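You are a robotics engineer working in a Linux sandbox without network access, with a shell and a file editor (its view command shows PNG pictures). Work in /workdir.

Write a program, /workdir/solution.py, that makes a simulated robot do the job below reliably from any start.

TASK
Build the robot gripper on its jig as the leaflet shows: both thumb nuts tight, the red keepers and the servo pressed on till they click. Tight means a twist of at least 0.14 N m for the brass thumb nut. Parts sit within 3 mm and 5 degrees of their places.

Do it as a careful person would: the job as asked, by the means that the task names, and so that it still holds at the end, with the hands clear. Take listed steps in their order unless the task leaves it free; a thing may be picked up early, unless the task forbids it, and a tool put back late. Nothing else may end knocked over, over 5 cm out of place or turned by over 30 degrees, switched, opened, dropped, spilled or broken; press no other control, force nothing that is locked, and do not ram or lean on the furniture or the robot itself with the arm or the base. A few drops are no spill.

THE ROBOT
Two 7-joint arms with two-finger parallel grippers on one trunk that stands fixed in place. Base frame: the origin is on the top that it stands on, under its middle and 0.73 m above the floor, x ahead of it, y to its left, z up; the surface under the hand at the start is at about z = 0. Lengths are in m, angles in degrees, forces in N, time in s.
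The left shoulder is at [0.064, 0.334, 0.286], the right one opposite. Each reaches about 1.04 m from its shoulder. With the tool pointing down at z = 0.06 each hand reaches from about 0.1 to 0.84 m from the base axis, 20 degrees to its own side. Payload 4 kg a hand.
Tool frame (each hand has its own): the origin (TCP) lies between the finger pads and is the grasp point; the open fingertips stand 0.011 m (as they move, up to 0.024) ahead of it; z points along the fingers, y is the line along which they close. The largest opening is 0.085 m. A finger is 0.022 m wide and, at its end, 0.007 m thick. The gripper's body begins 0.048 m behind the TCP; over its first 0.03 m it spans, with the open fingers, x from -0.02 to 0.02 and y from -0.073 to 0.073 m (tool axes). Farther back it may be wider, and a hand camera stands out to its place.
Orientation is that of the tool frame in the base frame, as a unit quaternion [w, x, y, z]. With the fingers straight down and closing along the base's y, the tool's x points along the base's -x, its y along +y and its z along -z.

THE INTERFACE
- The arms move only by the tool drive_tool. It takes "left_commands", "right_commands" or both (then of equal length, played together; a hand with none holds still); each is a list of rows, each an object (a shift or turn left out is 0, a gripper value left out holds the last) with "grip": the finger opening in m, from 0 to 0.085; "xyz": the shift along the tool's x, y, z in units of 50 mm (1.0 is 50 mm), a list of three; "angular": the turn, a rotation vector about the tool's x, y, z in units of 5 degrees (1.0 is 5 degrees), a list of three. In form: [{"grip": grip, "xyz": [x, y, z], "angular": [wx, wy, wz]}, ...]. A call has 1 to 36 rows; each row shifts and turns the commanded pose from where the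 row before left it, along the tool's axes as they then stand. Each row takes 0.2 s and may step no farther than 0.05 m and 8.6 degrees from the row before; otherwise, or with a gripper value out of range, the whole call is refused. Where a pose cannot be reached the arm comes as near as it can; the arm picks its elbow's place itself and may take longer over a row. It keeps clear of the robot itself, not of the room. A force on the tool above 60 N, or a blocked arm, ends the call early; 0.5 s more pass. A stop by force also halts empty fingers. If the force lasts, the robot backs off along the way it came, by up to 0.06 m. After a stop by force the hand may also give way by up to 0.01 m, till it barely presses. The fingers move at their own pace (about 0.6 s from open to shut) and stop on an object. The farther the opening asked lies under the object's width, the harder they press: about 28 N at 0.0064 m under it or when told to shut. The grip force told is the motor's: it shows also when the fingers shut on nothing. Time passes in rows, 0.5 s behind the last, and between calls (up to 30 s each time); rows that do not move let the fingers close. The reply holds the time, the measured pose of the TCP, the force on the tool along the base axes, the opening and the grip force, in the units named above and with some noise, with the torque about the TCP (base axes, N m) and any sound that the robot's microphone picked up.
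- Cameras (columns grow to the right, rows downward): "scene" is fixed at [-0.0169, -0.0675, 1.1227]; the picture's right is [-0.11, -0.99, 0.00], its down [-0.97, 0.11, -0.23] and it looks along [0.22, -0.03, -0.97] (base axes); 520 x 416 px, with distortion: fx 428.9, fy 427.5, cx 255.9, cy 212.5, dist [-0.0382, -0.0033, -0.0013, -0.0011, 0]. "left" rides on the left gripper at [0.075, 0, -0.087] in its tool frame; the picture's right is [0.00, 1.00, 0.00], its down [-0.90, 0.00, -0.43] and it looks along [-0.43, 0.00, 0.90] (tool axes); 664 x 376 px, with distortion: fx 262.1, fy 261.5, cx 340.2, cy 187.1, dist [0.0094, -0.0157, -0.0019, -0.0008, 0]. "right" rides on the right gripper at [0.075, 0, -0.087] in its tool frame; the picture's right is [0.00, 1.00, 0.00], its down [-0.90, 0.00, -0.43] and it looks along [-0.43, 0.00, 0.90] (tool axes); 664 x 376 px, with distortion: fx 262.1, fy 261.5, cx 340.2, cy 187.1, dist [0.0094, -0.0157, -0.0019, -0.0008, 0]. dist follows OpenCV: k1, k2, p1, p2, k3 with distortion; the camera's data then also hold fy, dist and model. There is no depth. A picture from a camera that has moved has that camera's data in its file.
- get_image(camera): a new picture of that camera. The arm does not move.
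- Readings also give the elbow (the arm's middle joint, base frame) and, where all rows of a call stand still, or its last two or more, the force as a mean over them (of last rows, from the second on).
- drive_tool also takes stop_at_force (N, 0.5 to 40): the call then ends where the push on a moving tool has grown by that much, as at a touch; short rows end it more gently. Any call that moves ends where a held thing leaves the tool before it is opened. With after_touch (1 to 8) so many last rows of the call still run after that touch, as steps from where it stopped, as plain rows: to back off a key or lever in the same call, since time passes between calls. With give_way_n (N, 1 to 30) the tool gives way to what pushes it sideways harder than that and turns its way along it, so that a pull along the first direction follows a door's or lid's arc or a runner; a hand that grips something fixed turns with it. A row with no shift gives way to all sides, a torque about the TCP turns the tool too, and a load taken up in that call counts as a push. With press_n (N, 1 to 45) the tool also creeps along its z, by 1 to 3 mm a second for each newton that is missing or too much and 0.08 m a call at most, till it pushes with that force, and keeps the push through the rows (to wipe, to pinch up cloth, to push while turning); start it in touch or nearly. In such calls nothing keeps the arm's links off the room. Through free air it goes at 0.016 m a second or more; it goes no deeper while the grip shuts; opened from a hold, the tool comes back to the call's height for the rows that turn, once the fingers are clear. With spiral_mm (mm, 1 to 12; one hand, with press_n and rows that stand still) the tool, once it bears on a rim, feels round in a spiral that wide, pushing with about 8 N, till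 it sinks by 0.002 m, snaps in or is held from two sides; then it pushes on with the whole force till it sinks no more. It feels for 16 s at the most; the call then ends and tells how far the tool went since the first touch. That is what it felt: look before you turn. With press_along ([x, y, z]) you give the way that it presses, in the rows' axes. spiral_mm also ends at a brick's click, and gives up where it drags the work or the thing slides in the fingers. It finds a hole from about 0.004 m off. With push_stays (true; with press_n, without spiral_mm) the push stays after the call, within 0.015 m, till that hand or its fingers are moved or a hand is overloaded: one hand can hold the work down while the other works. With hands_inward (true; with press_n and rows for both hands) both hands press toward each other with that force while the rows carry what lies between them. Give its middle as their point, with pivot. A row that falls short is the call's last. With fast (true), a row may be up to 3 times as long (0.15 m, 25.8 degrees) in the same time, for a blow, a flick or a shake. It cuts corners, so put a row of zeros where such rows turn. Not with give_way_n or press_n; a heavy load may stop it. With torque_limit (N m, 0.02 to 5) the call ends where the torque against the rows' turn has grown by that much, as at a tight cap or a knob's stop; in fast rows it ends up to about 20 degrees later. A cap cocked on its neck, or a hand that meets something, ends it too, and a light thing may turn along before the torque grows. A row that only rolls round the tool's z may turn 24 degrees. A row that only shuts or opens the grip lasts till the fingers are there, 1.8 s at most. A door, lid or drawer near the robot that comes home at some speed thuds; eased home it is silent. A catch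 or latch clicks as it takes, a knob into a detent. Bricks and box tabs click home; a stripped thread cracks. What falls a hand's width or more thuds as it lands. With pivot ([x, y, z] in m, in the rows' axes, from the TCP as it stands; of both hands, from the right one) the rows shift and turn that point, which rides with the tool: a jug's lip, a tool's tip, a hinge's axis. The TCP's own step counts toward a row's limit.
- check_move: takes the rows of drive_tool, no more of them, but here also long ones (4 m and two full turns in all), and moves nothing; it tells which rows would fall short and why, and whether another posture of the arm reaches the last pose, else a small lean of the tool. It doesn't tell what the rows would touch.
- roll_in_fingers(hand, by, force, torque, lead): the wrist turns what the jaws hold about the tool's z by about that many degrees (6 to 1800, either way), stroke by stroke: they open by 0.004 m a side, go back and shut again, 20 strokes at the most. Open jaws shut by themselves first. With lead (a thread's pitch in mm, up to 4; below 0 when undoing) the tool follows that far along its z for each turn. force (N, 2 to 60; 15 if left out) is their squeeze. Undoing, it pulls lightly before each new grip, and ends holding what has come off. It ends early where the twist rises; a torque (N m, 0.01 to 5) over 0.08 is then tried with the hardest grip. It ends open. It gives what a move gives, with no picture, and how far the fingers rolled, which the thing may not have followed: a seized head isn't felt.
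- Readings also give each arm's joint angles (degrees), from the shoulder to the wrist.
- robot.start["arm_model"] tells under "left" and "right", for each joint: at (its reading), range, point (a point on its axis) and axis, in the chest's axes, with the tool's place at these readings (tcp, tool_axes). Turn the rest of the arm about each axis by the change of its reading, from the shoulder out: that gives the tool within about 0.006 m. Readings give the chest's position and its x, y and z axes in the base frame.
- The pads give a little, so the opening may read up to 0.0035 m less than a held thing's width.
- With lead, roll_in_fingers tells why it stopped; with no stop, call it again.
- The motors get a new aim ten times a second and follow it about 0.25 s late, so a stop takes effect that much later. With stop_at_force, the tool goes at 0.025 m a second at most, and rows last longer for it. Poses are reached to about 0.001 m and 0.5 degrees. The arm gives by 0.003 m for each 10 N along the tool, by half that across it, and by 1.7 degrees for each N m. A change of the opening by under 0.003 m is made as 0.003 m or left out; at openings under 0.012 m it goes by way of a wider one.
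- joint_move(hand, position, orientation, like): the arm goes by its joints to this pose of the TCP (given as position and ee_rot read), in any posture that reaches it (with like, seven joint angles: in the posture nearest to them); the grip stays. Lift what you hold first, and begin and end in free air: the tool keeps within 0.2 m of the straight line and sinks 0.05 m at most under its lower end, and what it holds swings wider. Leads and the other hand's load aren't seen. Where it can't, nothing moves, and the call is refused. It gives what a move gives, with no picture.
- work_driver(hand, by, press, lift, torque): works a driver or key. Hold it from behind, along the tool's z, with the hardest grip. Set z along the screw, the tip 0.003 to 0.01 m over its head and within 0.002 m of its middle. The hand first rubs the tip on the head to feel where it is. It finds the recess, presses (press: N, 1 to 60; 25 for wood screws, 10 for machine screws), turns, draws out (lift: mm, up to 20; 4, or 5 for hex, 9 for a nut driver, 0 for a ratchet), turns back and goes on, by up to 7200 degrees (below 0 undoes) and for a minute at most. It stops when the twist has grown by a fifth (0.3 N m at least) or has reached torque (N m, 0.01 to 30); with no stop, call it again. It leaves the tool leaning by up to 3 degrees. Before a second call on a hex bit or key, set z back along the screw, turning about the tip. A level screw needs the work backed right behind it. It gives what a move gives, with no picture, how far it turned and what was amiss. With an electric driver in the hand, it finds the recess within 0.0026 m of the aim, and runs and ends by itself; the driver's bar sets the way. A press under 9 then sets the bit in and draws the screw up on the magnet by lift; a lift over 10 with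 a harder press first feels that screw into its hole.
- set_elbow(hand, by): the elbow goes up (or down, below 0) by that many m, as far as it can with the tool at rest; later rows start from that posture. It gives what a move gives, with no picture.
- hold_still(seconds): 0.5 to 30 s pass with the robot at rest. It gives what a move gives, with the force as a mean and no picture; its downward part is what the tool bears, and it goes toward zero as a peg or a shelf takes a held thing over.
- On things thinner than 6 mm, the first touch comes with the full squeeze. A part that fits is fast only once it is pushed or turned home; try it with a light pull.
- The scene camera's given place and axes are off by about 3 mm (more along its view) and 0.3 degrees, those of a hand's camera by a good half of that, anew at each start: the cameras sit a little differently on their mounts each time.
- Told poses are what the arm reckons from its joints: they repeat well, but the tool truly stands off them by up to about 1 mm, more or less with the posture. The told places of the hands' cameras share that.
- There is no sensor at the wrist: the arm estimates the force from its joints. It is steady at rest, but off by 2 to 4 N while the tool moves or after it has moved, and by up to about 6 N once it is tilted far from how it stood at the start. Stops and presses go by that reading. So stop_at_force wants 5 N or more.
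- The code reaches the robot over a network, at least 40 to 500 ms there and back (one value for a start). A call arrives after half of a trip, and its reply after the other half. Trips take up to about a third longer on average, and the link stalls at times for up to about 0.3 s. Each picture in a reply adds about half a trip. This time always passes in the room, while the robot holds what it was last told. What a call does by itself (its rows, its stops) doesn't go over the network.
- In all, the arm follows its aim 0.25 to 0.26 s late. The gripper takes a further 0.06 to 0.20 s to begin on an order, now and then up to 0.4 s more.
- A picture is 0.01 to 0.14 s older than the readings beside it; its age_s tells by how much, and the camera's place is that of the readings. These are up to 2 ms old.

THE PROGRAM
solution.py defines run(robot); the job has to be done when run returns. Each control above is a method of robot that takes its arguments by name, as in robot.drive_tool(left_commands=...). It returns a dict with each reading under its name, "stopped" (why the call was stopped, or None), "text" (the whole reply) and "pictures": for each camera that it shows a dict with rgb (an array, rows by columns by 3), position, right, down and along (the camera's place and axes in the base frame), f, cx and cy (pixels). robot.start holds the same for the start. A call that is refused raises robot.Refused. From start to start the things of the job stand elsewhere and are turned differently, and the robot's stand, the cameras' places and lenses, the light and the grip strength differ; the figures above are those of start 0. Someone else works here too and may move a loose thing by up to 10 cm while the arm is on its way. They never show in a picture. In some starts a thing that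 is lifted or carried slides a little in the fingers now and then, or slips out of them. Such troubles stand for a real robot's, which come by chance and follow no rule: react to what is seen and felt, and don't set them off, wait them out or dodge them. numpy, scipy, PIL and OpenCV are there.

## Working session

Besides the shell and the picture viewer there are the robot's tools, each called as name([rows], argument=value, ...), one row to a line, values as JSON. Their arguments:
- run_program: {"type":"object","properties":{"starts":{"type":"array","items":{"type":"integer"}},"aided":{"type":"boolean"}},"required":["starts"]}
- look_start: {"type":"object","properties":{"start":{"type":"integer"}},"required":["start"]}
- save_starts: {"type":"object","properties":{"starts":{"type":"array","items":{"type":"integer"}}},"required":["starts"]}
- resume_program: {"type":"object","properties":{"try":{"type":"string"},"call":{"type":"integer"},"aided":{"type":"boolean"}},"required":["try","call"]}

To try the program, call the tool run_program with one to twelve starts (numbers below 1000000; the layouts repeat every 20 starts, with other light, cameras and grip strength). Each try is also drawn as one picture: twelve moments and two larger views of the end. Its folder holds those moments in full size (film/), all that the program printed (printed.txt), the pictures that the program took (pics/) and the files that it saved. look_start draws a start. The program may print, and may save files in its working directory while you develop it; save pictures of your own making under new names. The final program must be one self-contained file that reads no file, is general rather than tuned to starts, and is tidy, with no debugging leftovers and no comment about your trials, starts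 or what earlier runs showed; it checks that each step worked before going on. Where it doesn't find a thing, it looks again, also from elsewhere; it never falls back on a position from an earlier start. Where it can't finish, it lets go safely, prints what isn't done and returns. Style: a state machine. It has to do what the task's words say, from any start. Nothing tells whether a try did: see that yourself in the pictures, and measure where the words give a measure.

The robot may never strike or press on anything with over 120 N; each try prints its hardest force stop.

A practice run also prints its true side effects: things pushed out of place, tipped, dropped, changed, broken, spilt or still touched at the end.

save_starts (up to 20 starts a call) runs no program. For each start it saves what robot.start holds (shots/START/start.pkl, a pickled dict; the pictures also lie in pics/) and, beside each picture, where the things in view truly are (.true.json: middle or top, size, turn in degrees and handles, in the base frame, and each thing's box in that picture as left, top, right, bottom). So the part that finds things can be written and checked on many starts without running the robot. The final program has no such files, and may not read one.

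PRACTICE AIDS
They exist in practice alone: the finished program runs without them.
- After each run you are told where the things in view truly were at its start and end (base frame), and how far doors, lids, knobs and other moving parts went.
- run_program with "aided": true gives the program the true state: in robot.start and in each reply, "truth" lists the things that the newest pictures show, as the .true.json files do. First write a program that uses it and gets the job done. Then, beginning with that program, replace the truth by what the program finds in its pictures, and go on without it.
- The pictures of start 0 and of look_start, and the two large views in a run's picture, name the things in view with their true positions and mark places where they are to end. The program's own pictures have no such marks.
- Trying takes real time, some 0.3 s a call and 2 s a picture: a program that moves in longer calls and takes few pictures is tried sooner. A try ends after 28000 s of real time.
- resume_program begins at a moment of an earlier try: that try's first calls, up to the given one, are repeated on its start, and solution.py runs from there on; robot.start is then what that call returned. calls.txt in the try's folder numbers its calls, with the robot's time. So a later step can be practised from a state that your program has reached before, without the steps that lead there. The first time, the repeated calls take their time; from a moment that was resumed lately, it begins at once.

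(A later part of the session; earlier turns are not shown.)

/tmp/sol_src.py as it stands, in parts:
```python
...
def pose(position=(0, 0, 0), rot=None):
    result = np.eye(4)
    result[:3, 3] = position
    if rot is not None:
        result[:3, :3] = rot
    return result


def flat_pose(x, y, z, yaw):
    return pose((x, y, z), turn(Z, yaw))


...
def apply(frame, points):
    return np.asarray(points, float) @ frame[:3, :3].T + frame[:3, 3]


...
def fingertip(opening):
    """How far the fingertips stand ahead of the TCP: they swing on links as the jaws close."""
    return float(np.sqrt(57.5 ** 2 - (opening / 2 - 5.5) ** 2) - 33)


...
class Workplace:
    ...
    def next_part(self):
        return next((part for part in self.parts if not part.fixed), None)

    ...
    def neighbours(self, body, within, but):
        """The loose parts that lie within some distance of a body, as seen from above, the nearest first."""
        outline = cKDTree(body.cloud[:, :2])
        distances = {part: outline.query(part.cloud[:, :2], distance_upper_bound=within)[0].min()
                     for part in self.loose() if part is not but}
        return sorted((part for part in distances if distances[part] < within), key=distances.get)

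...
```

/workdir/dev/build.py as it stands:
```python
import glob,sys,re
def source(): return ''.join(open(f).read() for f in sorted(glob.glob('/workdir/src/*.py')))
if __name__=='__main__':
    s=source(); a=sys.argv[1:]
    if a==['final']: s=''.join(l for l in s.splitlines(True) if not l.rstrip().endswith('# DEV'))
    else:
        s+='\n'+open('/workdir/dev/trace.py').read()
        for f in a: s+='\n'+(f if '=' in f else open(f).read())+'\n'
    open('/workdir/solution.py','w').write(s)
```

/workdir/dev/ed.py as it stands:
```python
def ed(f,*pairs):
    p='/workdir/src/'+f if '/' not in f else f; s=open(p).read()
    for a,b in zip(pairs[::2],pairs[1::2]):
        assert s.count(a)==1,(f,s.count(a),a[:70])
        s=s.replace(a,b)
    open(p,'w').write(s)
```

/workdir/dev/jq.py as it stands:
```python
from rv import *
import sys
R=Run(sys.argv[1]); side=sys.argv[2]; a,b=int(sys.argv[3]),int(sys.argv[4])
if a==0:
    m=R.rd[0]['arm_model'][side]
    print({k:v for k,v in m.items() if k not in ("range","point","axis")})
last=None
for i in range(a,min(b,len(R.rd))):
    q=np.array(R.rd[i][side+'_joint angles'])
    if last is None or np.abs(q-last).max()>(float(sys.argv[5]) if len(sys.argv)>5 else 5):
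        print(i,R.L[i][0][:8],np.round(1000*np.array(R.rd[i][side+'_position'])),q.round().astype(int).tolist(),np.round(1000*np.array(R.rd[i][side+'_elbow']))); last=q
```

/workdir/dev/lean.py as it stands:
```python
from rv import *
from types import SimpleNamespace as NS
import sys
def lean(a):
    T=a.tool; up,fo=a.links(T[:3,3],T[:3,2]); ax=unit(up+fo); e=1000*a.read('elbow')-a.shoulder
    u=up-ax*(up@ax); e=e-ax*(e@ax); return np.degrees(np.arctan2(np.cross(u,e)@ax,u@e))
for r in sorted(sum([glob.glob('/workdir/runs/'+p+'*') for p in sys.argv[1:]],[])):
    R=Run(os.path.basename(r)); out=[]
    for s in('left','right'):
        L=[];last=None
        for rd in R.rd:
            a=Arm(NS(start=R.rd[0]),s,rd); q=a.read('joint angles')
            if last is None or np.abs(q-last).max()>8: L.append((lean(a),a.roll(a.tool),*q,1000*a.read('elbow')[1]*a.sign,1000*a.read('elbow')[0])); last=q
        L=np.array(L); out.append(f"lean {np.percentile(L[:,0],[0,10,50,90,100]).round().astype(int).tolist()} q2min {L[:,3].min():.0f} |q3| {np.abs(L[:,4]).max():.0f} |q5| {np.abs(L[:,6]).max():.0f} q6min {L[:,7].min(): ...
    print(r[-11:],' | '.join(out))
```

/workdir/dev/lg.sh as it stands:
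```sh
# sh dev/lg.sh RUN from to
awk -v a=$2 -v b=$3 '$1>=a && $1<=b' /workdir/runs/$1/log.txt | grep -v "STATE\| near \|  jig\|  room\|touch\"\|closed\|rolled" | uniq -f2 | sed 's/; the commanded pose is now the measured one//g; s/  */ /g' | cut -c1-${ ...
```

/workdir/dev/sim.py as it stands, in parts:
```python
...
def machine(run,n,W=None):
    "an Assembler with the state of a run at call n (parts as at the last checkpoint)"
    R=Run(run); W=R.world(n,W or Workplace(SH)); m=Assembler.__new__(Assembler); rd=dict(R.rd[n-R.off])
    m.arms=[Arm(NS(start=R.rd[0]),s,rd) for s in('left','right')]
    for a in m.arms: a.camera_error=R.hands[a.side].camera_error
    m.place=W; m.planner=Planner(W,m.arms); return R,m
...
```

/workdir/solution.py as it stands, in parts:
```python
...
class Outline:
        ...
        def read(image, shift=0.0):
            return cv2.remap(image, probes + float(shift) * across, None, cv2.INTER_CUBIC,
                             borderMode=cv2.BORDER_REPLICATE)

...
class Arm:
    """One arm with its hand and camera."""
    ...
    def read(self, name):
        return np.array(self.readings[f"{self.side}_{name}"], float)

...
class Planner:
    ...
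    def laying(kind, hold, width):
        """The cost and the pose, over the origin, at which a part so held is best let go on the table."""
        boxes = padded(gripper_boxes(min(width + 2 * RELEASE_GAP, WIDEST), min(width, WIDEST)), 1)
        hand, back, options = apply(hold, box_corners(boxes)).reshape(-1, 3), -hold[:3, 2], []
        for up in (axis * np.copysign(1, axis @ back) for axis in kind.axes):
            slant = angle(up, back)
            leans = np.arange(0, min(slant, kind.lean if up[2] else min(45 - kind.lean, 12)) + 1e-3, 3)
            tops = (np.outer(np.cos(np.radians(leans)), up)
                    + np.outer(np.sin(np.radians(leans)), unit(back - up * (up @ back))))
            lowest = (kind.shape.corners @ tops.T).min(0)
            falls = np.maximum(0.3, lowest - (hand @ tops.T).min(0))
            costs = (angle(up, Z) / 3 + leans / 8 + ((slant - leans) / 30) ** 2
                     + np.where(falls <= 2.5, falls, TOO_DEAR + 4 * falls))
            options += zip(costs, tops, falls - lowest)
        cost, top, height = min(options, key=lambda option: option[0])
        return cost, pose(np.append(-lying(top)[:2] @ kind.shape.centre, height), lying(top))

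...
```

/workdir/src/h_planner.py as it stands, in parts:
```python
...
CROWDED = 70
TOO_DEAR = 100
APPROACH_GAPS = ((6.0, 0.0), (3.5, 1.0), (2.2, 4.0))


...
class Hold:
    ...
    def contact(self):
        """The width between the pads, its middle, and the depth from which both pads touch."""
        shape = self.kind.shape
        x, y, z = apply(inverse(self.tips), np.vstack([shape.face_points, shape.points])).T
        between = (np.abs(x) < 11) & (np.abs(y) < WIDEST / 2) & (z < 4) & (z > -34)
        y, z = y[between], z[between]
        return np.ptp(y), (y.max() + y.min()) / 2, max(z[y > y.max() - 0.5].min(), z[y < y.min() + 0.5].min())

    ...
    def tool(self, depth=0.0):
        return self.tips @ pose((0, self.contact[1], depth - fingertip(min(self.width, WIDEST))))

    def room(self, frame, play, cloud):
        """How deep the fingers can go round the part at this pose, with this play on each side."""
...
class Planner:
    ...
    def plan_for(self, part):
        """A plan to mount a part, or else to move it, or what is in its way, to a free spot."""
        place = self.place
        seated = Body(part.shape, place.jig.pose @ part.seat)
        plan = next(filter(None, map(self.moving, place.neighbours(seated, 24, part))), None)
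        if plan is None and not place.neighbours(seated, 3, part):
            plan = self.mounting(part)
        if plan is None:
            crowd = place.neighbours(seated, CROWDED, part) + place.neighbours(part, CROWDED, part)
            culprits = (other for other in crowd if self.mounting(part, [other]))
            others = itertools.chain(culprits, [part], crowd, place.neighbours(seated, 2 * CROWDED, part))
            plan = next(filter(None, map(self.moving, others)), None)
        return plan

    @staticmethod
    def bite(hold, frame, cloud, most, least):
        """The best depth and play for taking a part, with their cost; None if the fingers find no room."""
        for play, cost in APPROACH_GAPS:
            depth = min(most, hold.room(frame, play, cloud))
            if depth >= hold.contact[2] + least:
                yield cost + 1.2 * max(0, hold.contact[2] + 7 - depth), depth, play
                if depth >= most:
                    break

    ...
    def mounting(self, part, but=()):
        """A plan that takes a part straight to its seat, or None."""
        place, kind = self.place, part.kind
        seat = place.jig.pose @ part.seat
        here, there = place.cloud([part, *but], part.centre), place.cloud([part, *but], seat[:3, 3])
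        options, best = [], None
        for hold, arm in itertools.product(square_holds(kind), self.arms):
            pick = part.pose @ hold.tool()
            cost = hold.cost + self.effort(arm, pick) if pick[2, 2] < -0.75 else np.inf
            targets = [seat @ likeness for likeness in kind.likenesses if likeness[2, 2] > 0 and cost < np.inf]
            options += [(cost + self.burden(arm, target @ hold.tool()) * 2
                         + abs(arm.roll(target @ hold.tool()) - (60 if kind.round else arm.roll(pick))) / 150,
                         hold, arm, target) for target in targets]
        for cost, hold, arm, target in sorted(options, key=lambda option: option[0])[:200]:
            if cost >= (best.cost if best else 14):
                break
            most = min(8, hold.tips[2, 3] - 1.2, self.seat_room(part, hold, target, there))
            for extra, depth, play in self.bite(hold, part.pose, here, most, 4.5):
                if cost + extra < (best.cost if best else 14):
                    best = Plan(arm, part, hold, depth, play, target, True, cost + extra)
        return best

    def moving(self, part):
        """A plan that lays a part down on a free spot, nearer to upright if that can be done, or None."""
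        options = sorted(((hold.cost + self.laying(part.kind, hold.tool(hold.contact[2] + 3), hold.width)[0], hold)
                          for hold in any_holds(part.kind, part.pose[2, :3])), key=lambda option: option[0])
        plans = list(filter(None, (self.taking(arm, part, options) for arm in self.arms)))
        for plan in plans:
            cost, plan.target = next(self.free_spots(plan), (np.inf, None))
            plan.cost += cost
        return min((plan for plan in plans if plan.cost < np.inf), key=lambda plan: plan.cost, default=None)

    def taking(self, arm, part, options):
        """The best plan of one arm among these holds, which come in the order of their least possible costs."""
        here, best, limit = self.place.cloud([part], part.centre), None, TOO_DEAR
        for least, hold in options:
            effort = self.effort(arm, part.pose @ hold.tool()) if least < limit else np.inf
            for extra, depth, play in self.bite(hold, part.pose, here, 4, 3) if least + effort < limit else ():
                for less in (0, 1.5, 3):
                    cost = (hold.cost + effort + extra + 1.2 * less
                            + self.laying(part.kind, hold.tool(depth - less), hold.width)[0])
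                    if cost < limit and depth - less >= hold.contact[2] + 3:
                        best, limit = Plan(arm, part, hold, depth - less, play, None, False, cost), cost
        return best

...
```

```bash
cd /workdir; cat dev/t_flip.py; grep -n "FLIPPED" runs/018_start35/log.txt; sh dev/lg.sh 018_start35 0 700 190 | grep -i "gear\|FLIP\|TROUBLE\|FAILED" | cut -c1-170 | head -60
```

```text
LEFT={(376,-18):'keeper',(536,87):'keeper',(542,44):'nutmount',(376,-6):'nut',(451,88):'gear',(376,-8):'nut drop',(376,20):'drop',(369,74):'drop',(537,-82):'drop',(452,-87):'gear drop',(479,257):'drop'}
GOAL_UP=[Z]; _run=run
def run(robot):
    p=1000*np.array(robot.start['left_position'][:2]); k=min(LEFT,key=lambda k:np.linalg.norm(p-k)); sc=LEFT[k] if np.linalg.norm(p-k)<0.9 else ''
    log('STATE','scenario',sc,p)
    todo=[8]*('keeper' in sc)+[11]*('nut' in sc)+[5]*('gear' in sc); pf=Planner.plan_for; tries=[0]
    def plan_for(s,part):
        if todo:
            q=s.place.parts[todo[0]]; tries[0]+=1; T_.m.attempts.clear()
            if q.pose is not None and tries[0]<24:
                t=true_of(q)
                if not (t and t[0]=='true-est' and np.linalg.norm(t[1])<10 and t[3]>150):
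                    GOAL_UP[0]=-Z; pl=s.moving(q)
                    if pl: return pl
                else:
                    log('FLIPPED',q.kind.name,tilt(q.pose))
                    if 'keeper' in sc: q.pose=q.kind.facing(q.pose)
                    if 'nutmount' in sc:
                        fa=q.found_at; flip=turned(np.eye(4),turn(X,180),q.shape.centre); q.found_at=lambda f:fa(f@flip if f[2,2]<-.5 else f); q.found_at(q.pose); q.kind.key=None; Assembler.TWISTS=(.22,)*5; Assembler.MOST_ATTEMPTS=8
                    if sc in('nut','gear'): q.lose()
            todo.pop()
        GOAL_UP[0]=Z; return pf(s,part)
    Planner.plan_for=plan_for
    if 'drop' in sc:
        mv=Arm.move; n=[0]; rng=np.random.default_rng()
        def move(s,*path,step=49,opening=None):
            m=T_.m
            if step==25 and not todo and n[0]<5 and rng.random()<0.22 and len(path)>2:
                n[0]+=1; mv(s,*path[:rng.integers(1,len(path))],step=step); log('TESTDROP',m.load.kind.name,s.tool[:3,3]); s.grip(min(85,s.opening+5)); s.grip(0); raise Interrupted('test drop')
            mv(s,*path,step=step,opening=opening)
        Arm.move=move
    _run(robot)
46:99 187s FLIPPED blue gear arm 180.00
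40 53s plan blue gear arm right move cost 53.20 w 72.28 84.28 hold [18.4 1.4 0.7] [ 0. 0.34 -0.94] at [ 359. -130. 27.] roll -30 to [ 560. -374. 24.] -149
47 89s part blue gear arm ([ 365.8 -130.9 16.5] tilt 0.00) score 0.76 (true-est [-3.8 0.9 0.5] tilt 0)
47 89s plan blue gear arm right move cost 51.94 w 72.28 84.28 hold [18.4 1.4 0.7] [ 0. 0.34 -0.94] at [ 360. -129. 27.] roll -31 to [ 560. -374. 24.] -149
61 113s part blue gear arm ([ 548.5 -363.2 4.5] tilt 0.00) score 0.82 (true-est [-3.5 2.2 0.5] tilt 0)
61 113s plan blue gear arm right move cost 53.47 w 72.28 84.28 hold [18.4 5.6 6.7] [ 0. 0.5 -0.87] at [ 545. -360. 20.] roll -35 to [ 556. -487. 21.] -146
67 120s part blue gear arm ([ 548.2 -363.1 4.5] tilt 0.00) score 0.78 (true-est [-3.2 2.1 0.5] tilt 0)
67 120s plan blue gear arm right move cost 52.99 w 72.28 84.28 hold [18.4 5.6 6.7] [ 0. 0.5 -0.87] at [ 545. -360. 20.] roll -35 to [ 524. -476. 21.] -149
81 147s part blue gear arm ([ 556.3 -505.3 12.4] tilt 91.02) score 0.70 (true-est [-1.3 0.3 1.6] tilt 90)
81 147s plan blue gear arm right move cost 25.08 w 70.71 82.71 hold [18.8 2.1 8. ] [0.12 0.47 0.87] at [ 559. -495. 20.] roll 148 to [ 474. -441. 20.] 59
85 164s part blue gear arm ([ 555.2 -503.2 10.7] tilt 88.93) score 0.66 (true-est [-0.2 -1.8 3.3] tilt 90)
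85 164s plan blue gear arm right move cost 23.76 w 70.73 82.73 hold [18.7 1.9 7.4] [0.12 0.5 0.86] at [ 557. -492. 19.] roll 148 to [ 474. -441. 20.] 53
99 187s part blue gear arm ([ 478.2 -433.9 4.5] tilt 180.00) score 0.81 (true-est [-1.2 -5.1 0.5] tilt 180)
99 187s FLIPPED blue gear arm 180.00
109 210s GRASP FAILED (8.85 0.30)
121 224s part blue gear arm ([ 477.9 -435. 4.5] tilt 180.00) score 0.75 (true-est [-0.9 -4. 0.5] tilt 180)
300 574s plan blue gear arm right move cost 56.01 w 72.28 84.28 hold [18.4 5.6 2.3] [-0. 0.5 0.87] at [ 476. -439. 20.] roll 37 to [ 480. -451. 21.] -155
307 591s part blue gear arm ([ 478.6 -434.4 4.5] tilt 180.00) score 0.80 (true-est [-1.6 -4.6 0.5] tilt 180)
307 591s plan blue gear arm right move cost 54.07 w 72.28 84.28 hold [18.4 5.6 2.3] [-0. 0.5 0.87] at [ 477. -438. 20.] roll 37 to [ 480. -451. 21.] -155
322 621s part blue gear arm ([ 482.6 -436.4 12.1] tilt 89.07) score 0.71 (true-est [-2.6 0.4 1.9] tilt 90)
322 621s plan blue gear arm left move cost 29.91 w 70.71 82.71 hold [18.7 1.6 1.9] [ 0.12 0.47 -0.87] at [ 480. -425. 21.] roll 146 to [ 181. -134. 20.] -60
331 642s part blue gear arm ([ 479.1 -436.5 11.2] tilt 90.31) score 0.76 (true-est [0.9 0.5 2.8] tilt 90)
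331 642s plan blue gear arm right move cost 26.29 w 9.00 21.00 hold [0.7 0.7 4.5] [ 0.69 0.72 -0. ] at [ 451. -443. 38.] roll 7 to [ 361. -439. 43.] 103
341 672s part blue gear arm ([ 482.2 -435.1 12.2] tilt 89.80) score 0.64 (true-est [-2.2 -0.9 1.8] tilt 90)
341 672s plan blue gear arm right move cost 24.70 w 9.00 21.00 hold [0.7 0.7 4.5] [ 0.69 0.73 -0. ] at [ 454. -442. 39.] roll 9 to [ 361. -439. 43.] 103
355 695s part blue gear arm ([ 380.7 -425.6 13.2] tilt 91.94) score 0.42 (true-est [0.3 2.6 0.8] tilt 90)
355 695s plan blue gear arm right move cost 25.40 w 72.28 84.28 hold [18.4 3.8 3.3] [ 0. 0.95 -0.31] at [ 378. -422. 26.] roll -19 to [ 608. -290. 21.] -138
362 711s part blue gear arm ([ 383.8 -422.2 11.6] tilt 90.46) score 0.73 (true-est [-2.8 -0.8 2.4] tilt 90)
362 711s plan blue gear arm right move cost 19.90 w 9.00 21.00 hold [3.2 2.4 4.5] [ 0.8 0.6 -0. ] at [ 362. -444. 34.] roll 1 to [ 370. -455. 43.] 104
369 728s part blue gear arm ([ 383.3 -421.9 12.3] tilt 90.43) score 0.63 (true-est [-2.3 -1.1 1.7] tilt 90)
369 728s plan blue gear arm right move cost 19.52 w 9.00 21.00 hold [3.2 2.4 4.5] [ 0.8 0.59 -0. ] at [ 362. -443. 34.] roll 0 to [ 370. -455. 43.] 104
383 753s part blue gear arm None score 0.17 [([0.363, -0.43, 0.005], 0)]
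392 762s part blue gear arm ([ 362.6 -426. 4.5] tilt 0.00) score 0.78 (true-est [ 0.4 -4. 0.5] tilt 0)
392 762s plan blue gear arm right mount cost 3.71 w 13.01 25.01 hold [27. 0. 4.] [ 0. 0. -1.] at [ 369. -419. 28.] roll 103 to [282. 72. 48.] 26
398 768s part blue gear arm ([ 362.7 -425.7 4.5] tilt 0.00) score 0.69 (true-est [ 0.3 -4.3 0.5] tilt 0)
398 768s plan blue gear arm right mount cost 3.39 w 13.01 25.01 hold [27. 0. 4.] [ 0. 0. -1.] at [ 369. -419. 28.] roll 103 to [282. 72. 48.] 26
411 793s short blue gear arm 0.10 [-0.1 0.21 0.11] 0.29 [-0.6 0.2 1.9]
416 798s inspect blue gear arm 0.61 [-0.11 0.24 -0.04] [-0.11 0.16 -0.08] (true-est [0. 3.3 0. ] tilt 0)
416 798s plan yellow gear arm right mount cost 6.11 w 13.01 25.01 hold [27.2 0. 5.8] [-0.17 0. -0.98] at [245. -98. 39.] roll 80 to [362. 70. 50.] 72
422 804s part yellow gear arm ([235.8 -96.2 14.9] tilt 10.52) score 0.67 (true-est [ 0.2 2.2 -0.9] tilt 10)
422 804s plan yellow gear arm right mount cost 5.26 w 13.01 25.01 hold [27.2 0. 5.8] [-0.17 0. -0.98] at [245. -98. 39.] roll 80 to [362. 70. 50.] 72
432 822s short yellow gear arm 0.76 [-0.6 -0.21 0.75] 0.18 [-1.6 -0.1 0.4]
437 827s inspect yellow gear arm 0.69 [-0.1 0.02 0.43] [-0.25 0.12 -0.13] (true-est [0.8 1.1 0.1] tilt 0)
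```

```bash
cd /workdir/dev; python3 - <<'E'
from ed import ed
ed('h_planner.py',
'''            others = itertools.chain(culprits, [part], crowd, place.neighbours(seated, 2 * CROWDED, part))
            plan = next(filter(None, map(self.moving, others)), None)
''','''            plans = itertools.chain(map(self.moving, itertools.chain(culprits, [part], crowd)),
                                    (self.moving(other, SCANT_BITE) for other in [part] + crowd),
                                    map(self.moving, place.neighbours(seated, 2 * CROWDED, part)))
            plan = next(filter(None, plans), None)
''',
'''TOO_DEAR = 100
''','''TOO_DEAR = 100
FIRM_BITE, FAIR_BITE, SCANT_BITE = 4.5, 3.0, 0.7
''',
'here, most, 4.5)','here, most, FIRM_BITE)',
'def moving(self, part):','def moving(self, part, bite=FAIR_BITE):',
'hold.tool(hold.contact[2] + 3)','hold.tool(hold.contact[2] + bite)',
'self.taking(arm, part, options) for','self.taking(arm, part, options, bite) for',
'def taking(self, arm, part, options):','def taking(self, arm, part, options, bite):',
'self.bite(hold, part.pose, here, 4, 3)','self.bites(hold, part.pose, here, 4, bite)',
'>= hold.contact[2] + 3:','>= hold.contact[2] + bite:',
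'self.bite(hold, part.pose, here, most','self.bites(hold, part.pose, here, most',
'''    def bite(hold, frame, cloud, most, least):
        """The best depth and play for taking a part, with their cost; None if the fingers find no room."""''',
'''    def bites(hold, frame, cloud, most, least):
        """The cost, depth and play of each way to take a part such that the pads overlap it by `least` or more."""''')
E
python3 - <<'E'
from sim import *
R,m=machine('018_start20',440); W=m.place
p=W.next_part(); print(p.kind.name)
for xy in ((75,14),(75,0),(80,-16),(100,10),(45,-38),(-20,41)):
    p.pose=W.jig.pose@flat_pose(*xy,0,0)
    t=time.time(); pl=m.planner.plan_for(p); print(xy,pl and (pl.part.kind.name,pl.arm.side,pl.mounting,round(pl.cost,1),apply(pl.hold,(0,0,fingertip(pl.width))).round(1),pl.hold[:3,2].round(2),round(pl.width),pl.opening),round(time.time()-t,1))
E
```

```text
models 1.401271104812622
thumb nut
(75, 14) ('thumb nut', 'right', False, np.float64(11.0), array([ 5.8, -1.6, 12.9]), array([ 0., -0., -1.]), 20, np.float64(31.95717846477207)) 41.7
(75, 0) ('thumb nut', 'right', True, 0.4, array([0. , 0. , 1.2]), array([ 0.,  0., -1.]), 20, np.float64(32.0)) 0.5
(80, -16) ('thumb nut', 'right', False, np.float64(12.5), array([ 6. , -0. , 12.9]), array([ 0.,  0., -1.]), 20, np.float64(27.0)) 33.9
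(100, 10) ('thumb nut', 'right', True, 0.9, array([0. , 0. , 1.2]), array([ 0.,  0., -1.]), 20, np.float64(31.95717846477207)) 1.3
(45, -38) None 44.4
(-20, 41) ('thumb nut', 'right', False, np.float64(4.3), array([-1.6,  5.8,  6.9]), array([ 0., -0., -1.]), 20, np.float64(31.95717846477207)) 6.7
```

```bash
cd /workdir; python3 - <<'E'
s=open('dev/t_flip.py').read().split('\n',1)[1]
open('dev/t_flip.py','w').write("LEFT={(542.8,12.9):'keeper',(375.9,-16.3):'keeper',(373.8,-46.9):'nutmount',(409.3,209.2):'nut',(459.2,24.3):'nut drop',(577,53):'drop',(542.1,35.8):'drop',(376.3,-5):'drop',(450.9,87.9):'drop'}\n"+s)
E
python3 dev/build.py dev/t_flip.py; sed -i 's|angle(up, Z) / 3|angle(up, GOAL_UP[0]) / 3|' solution.py; grep -c GOAL_UP solution.py; python3 -c "import solution"
```

```text
4
```

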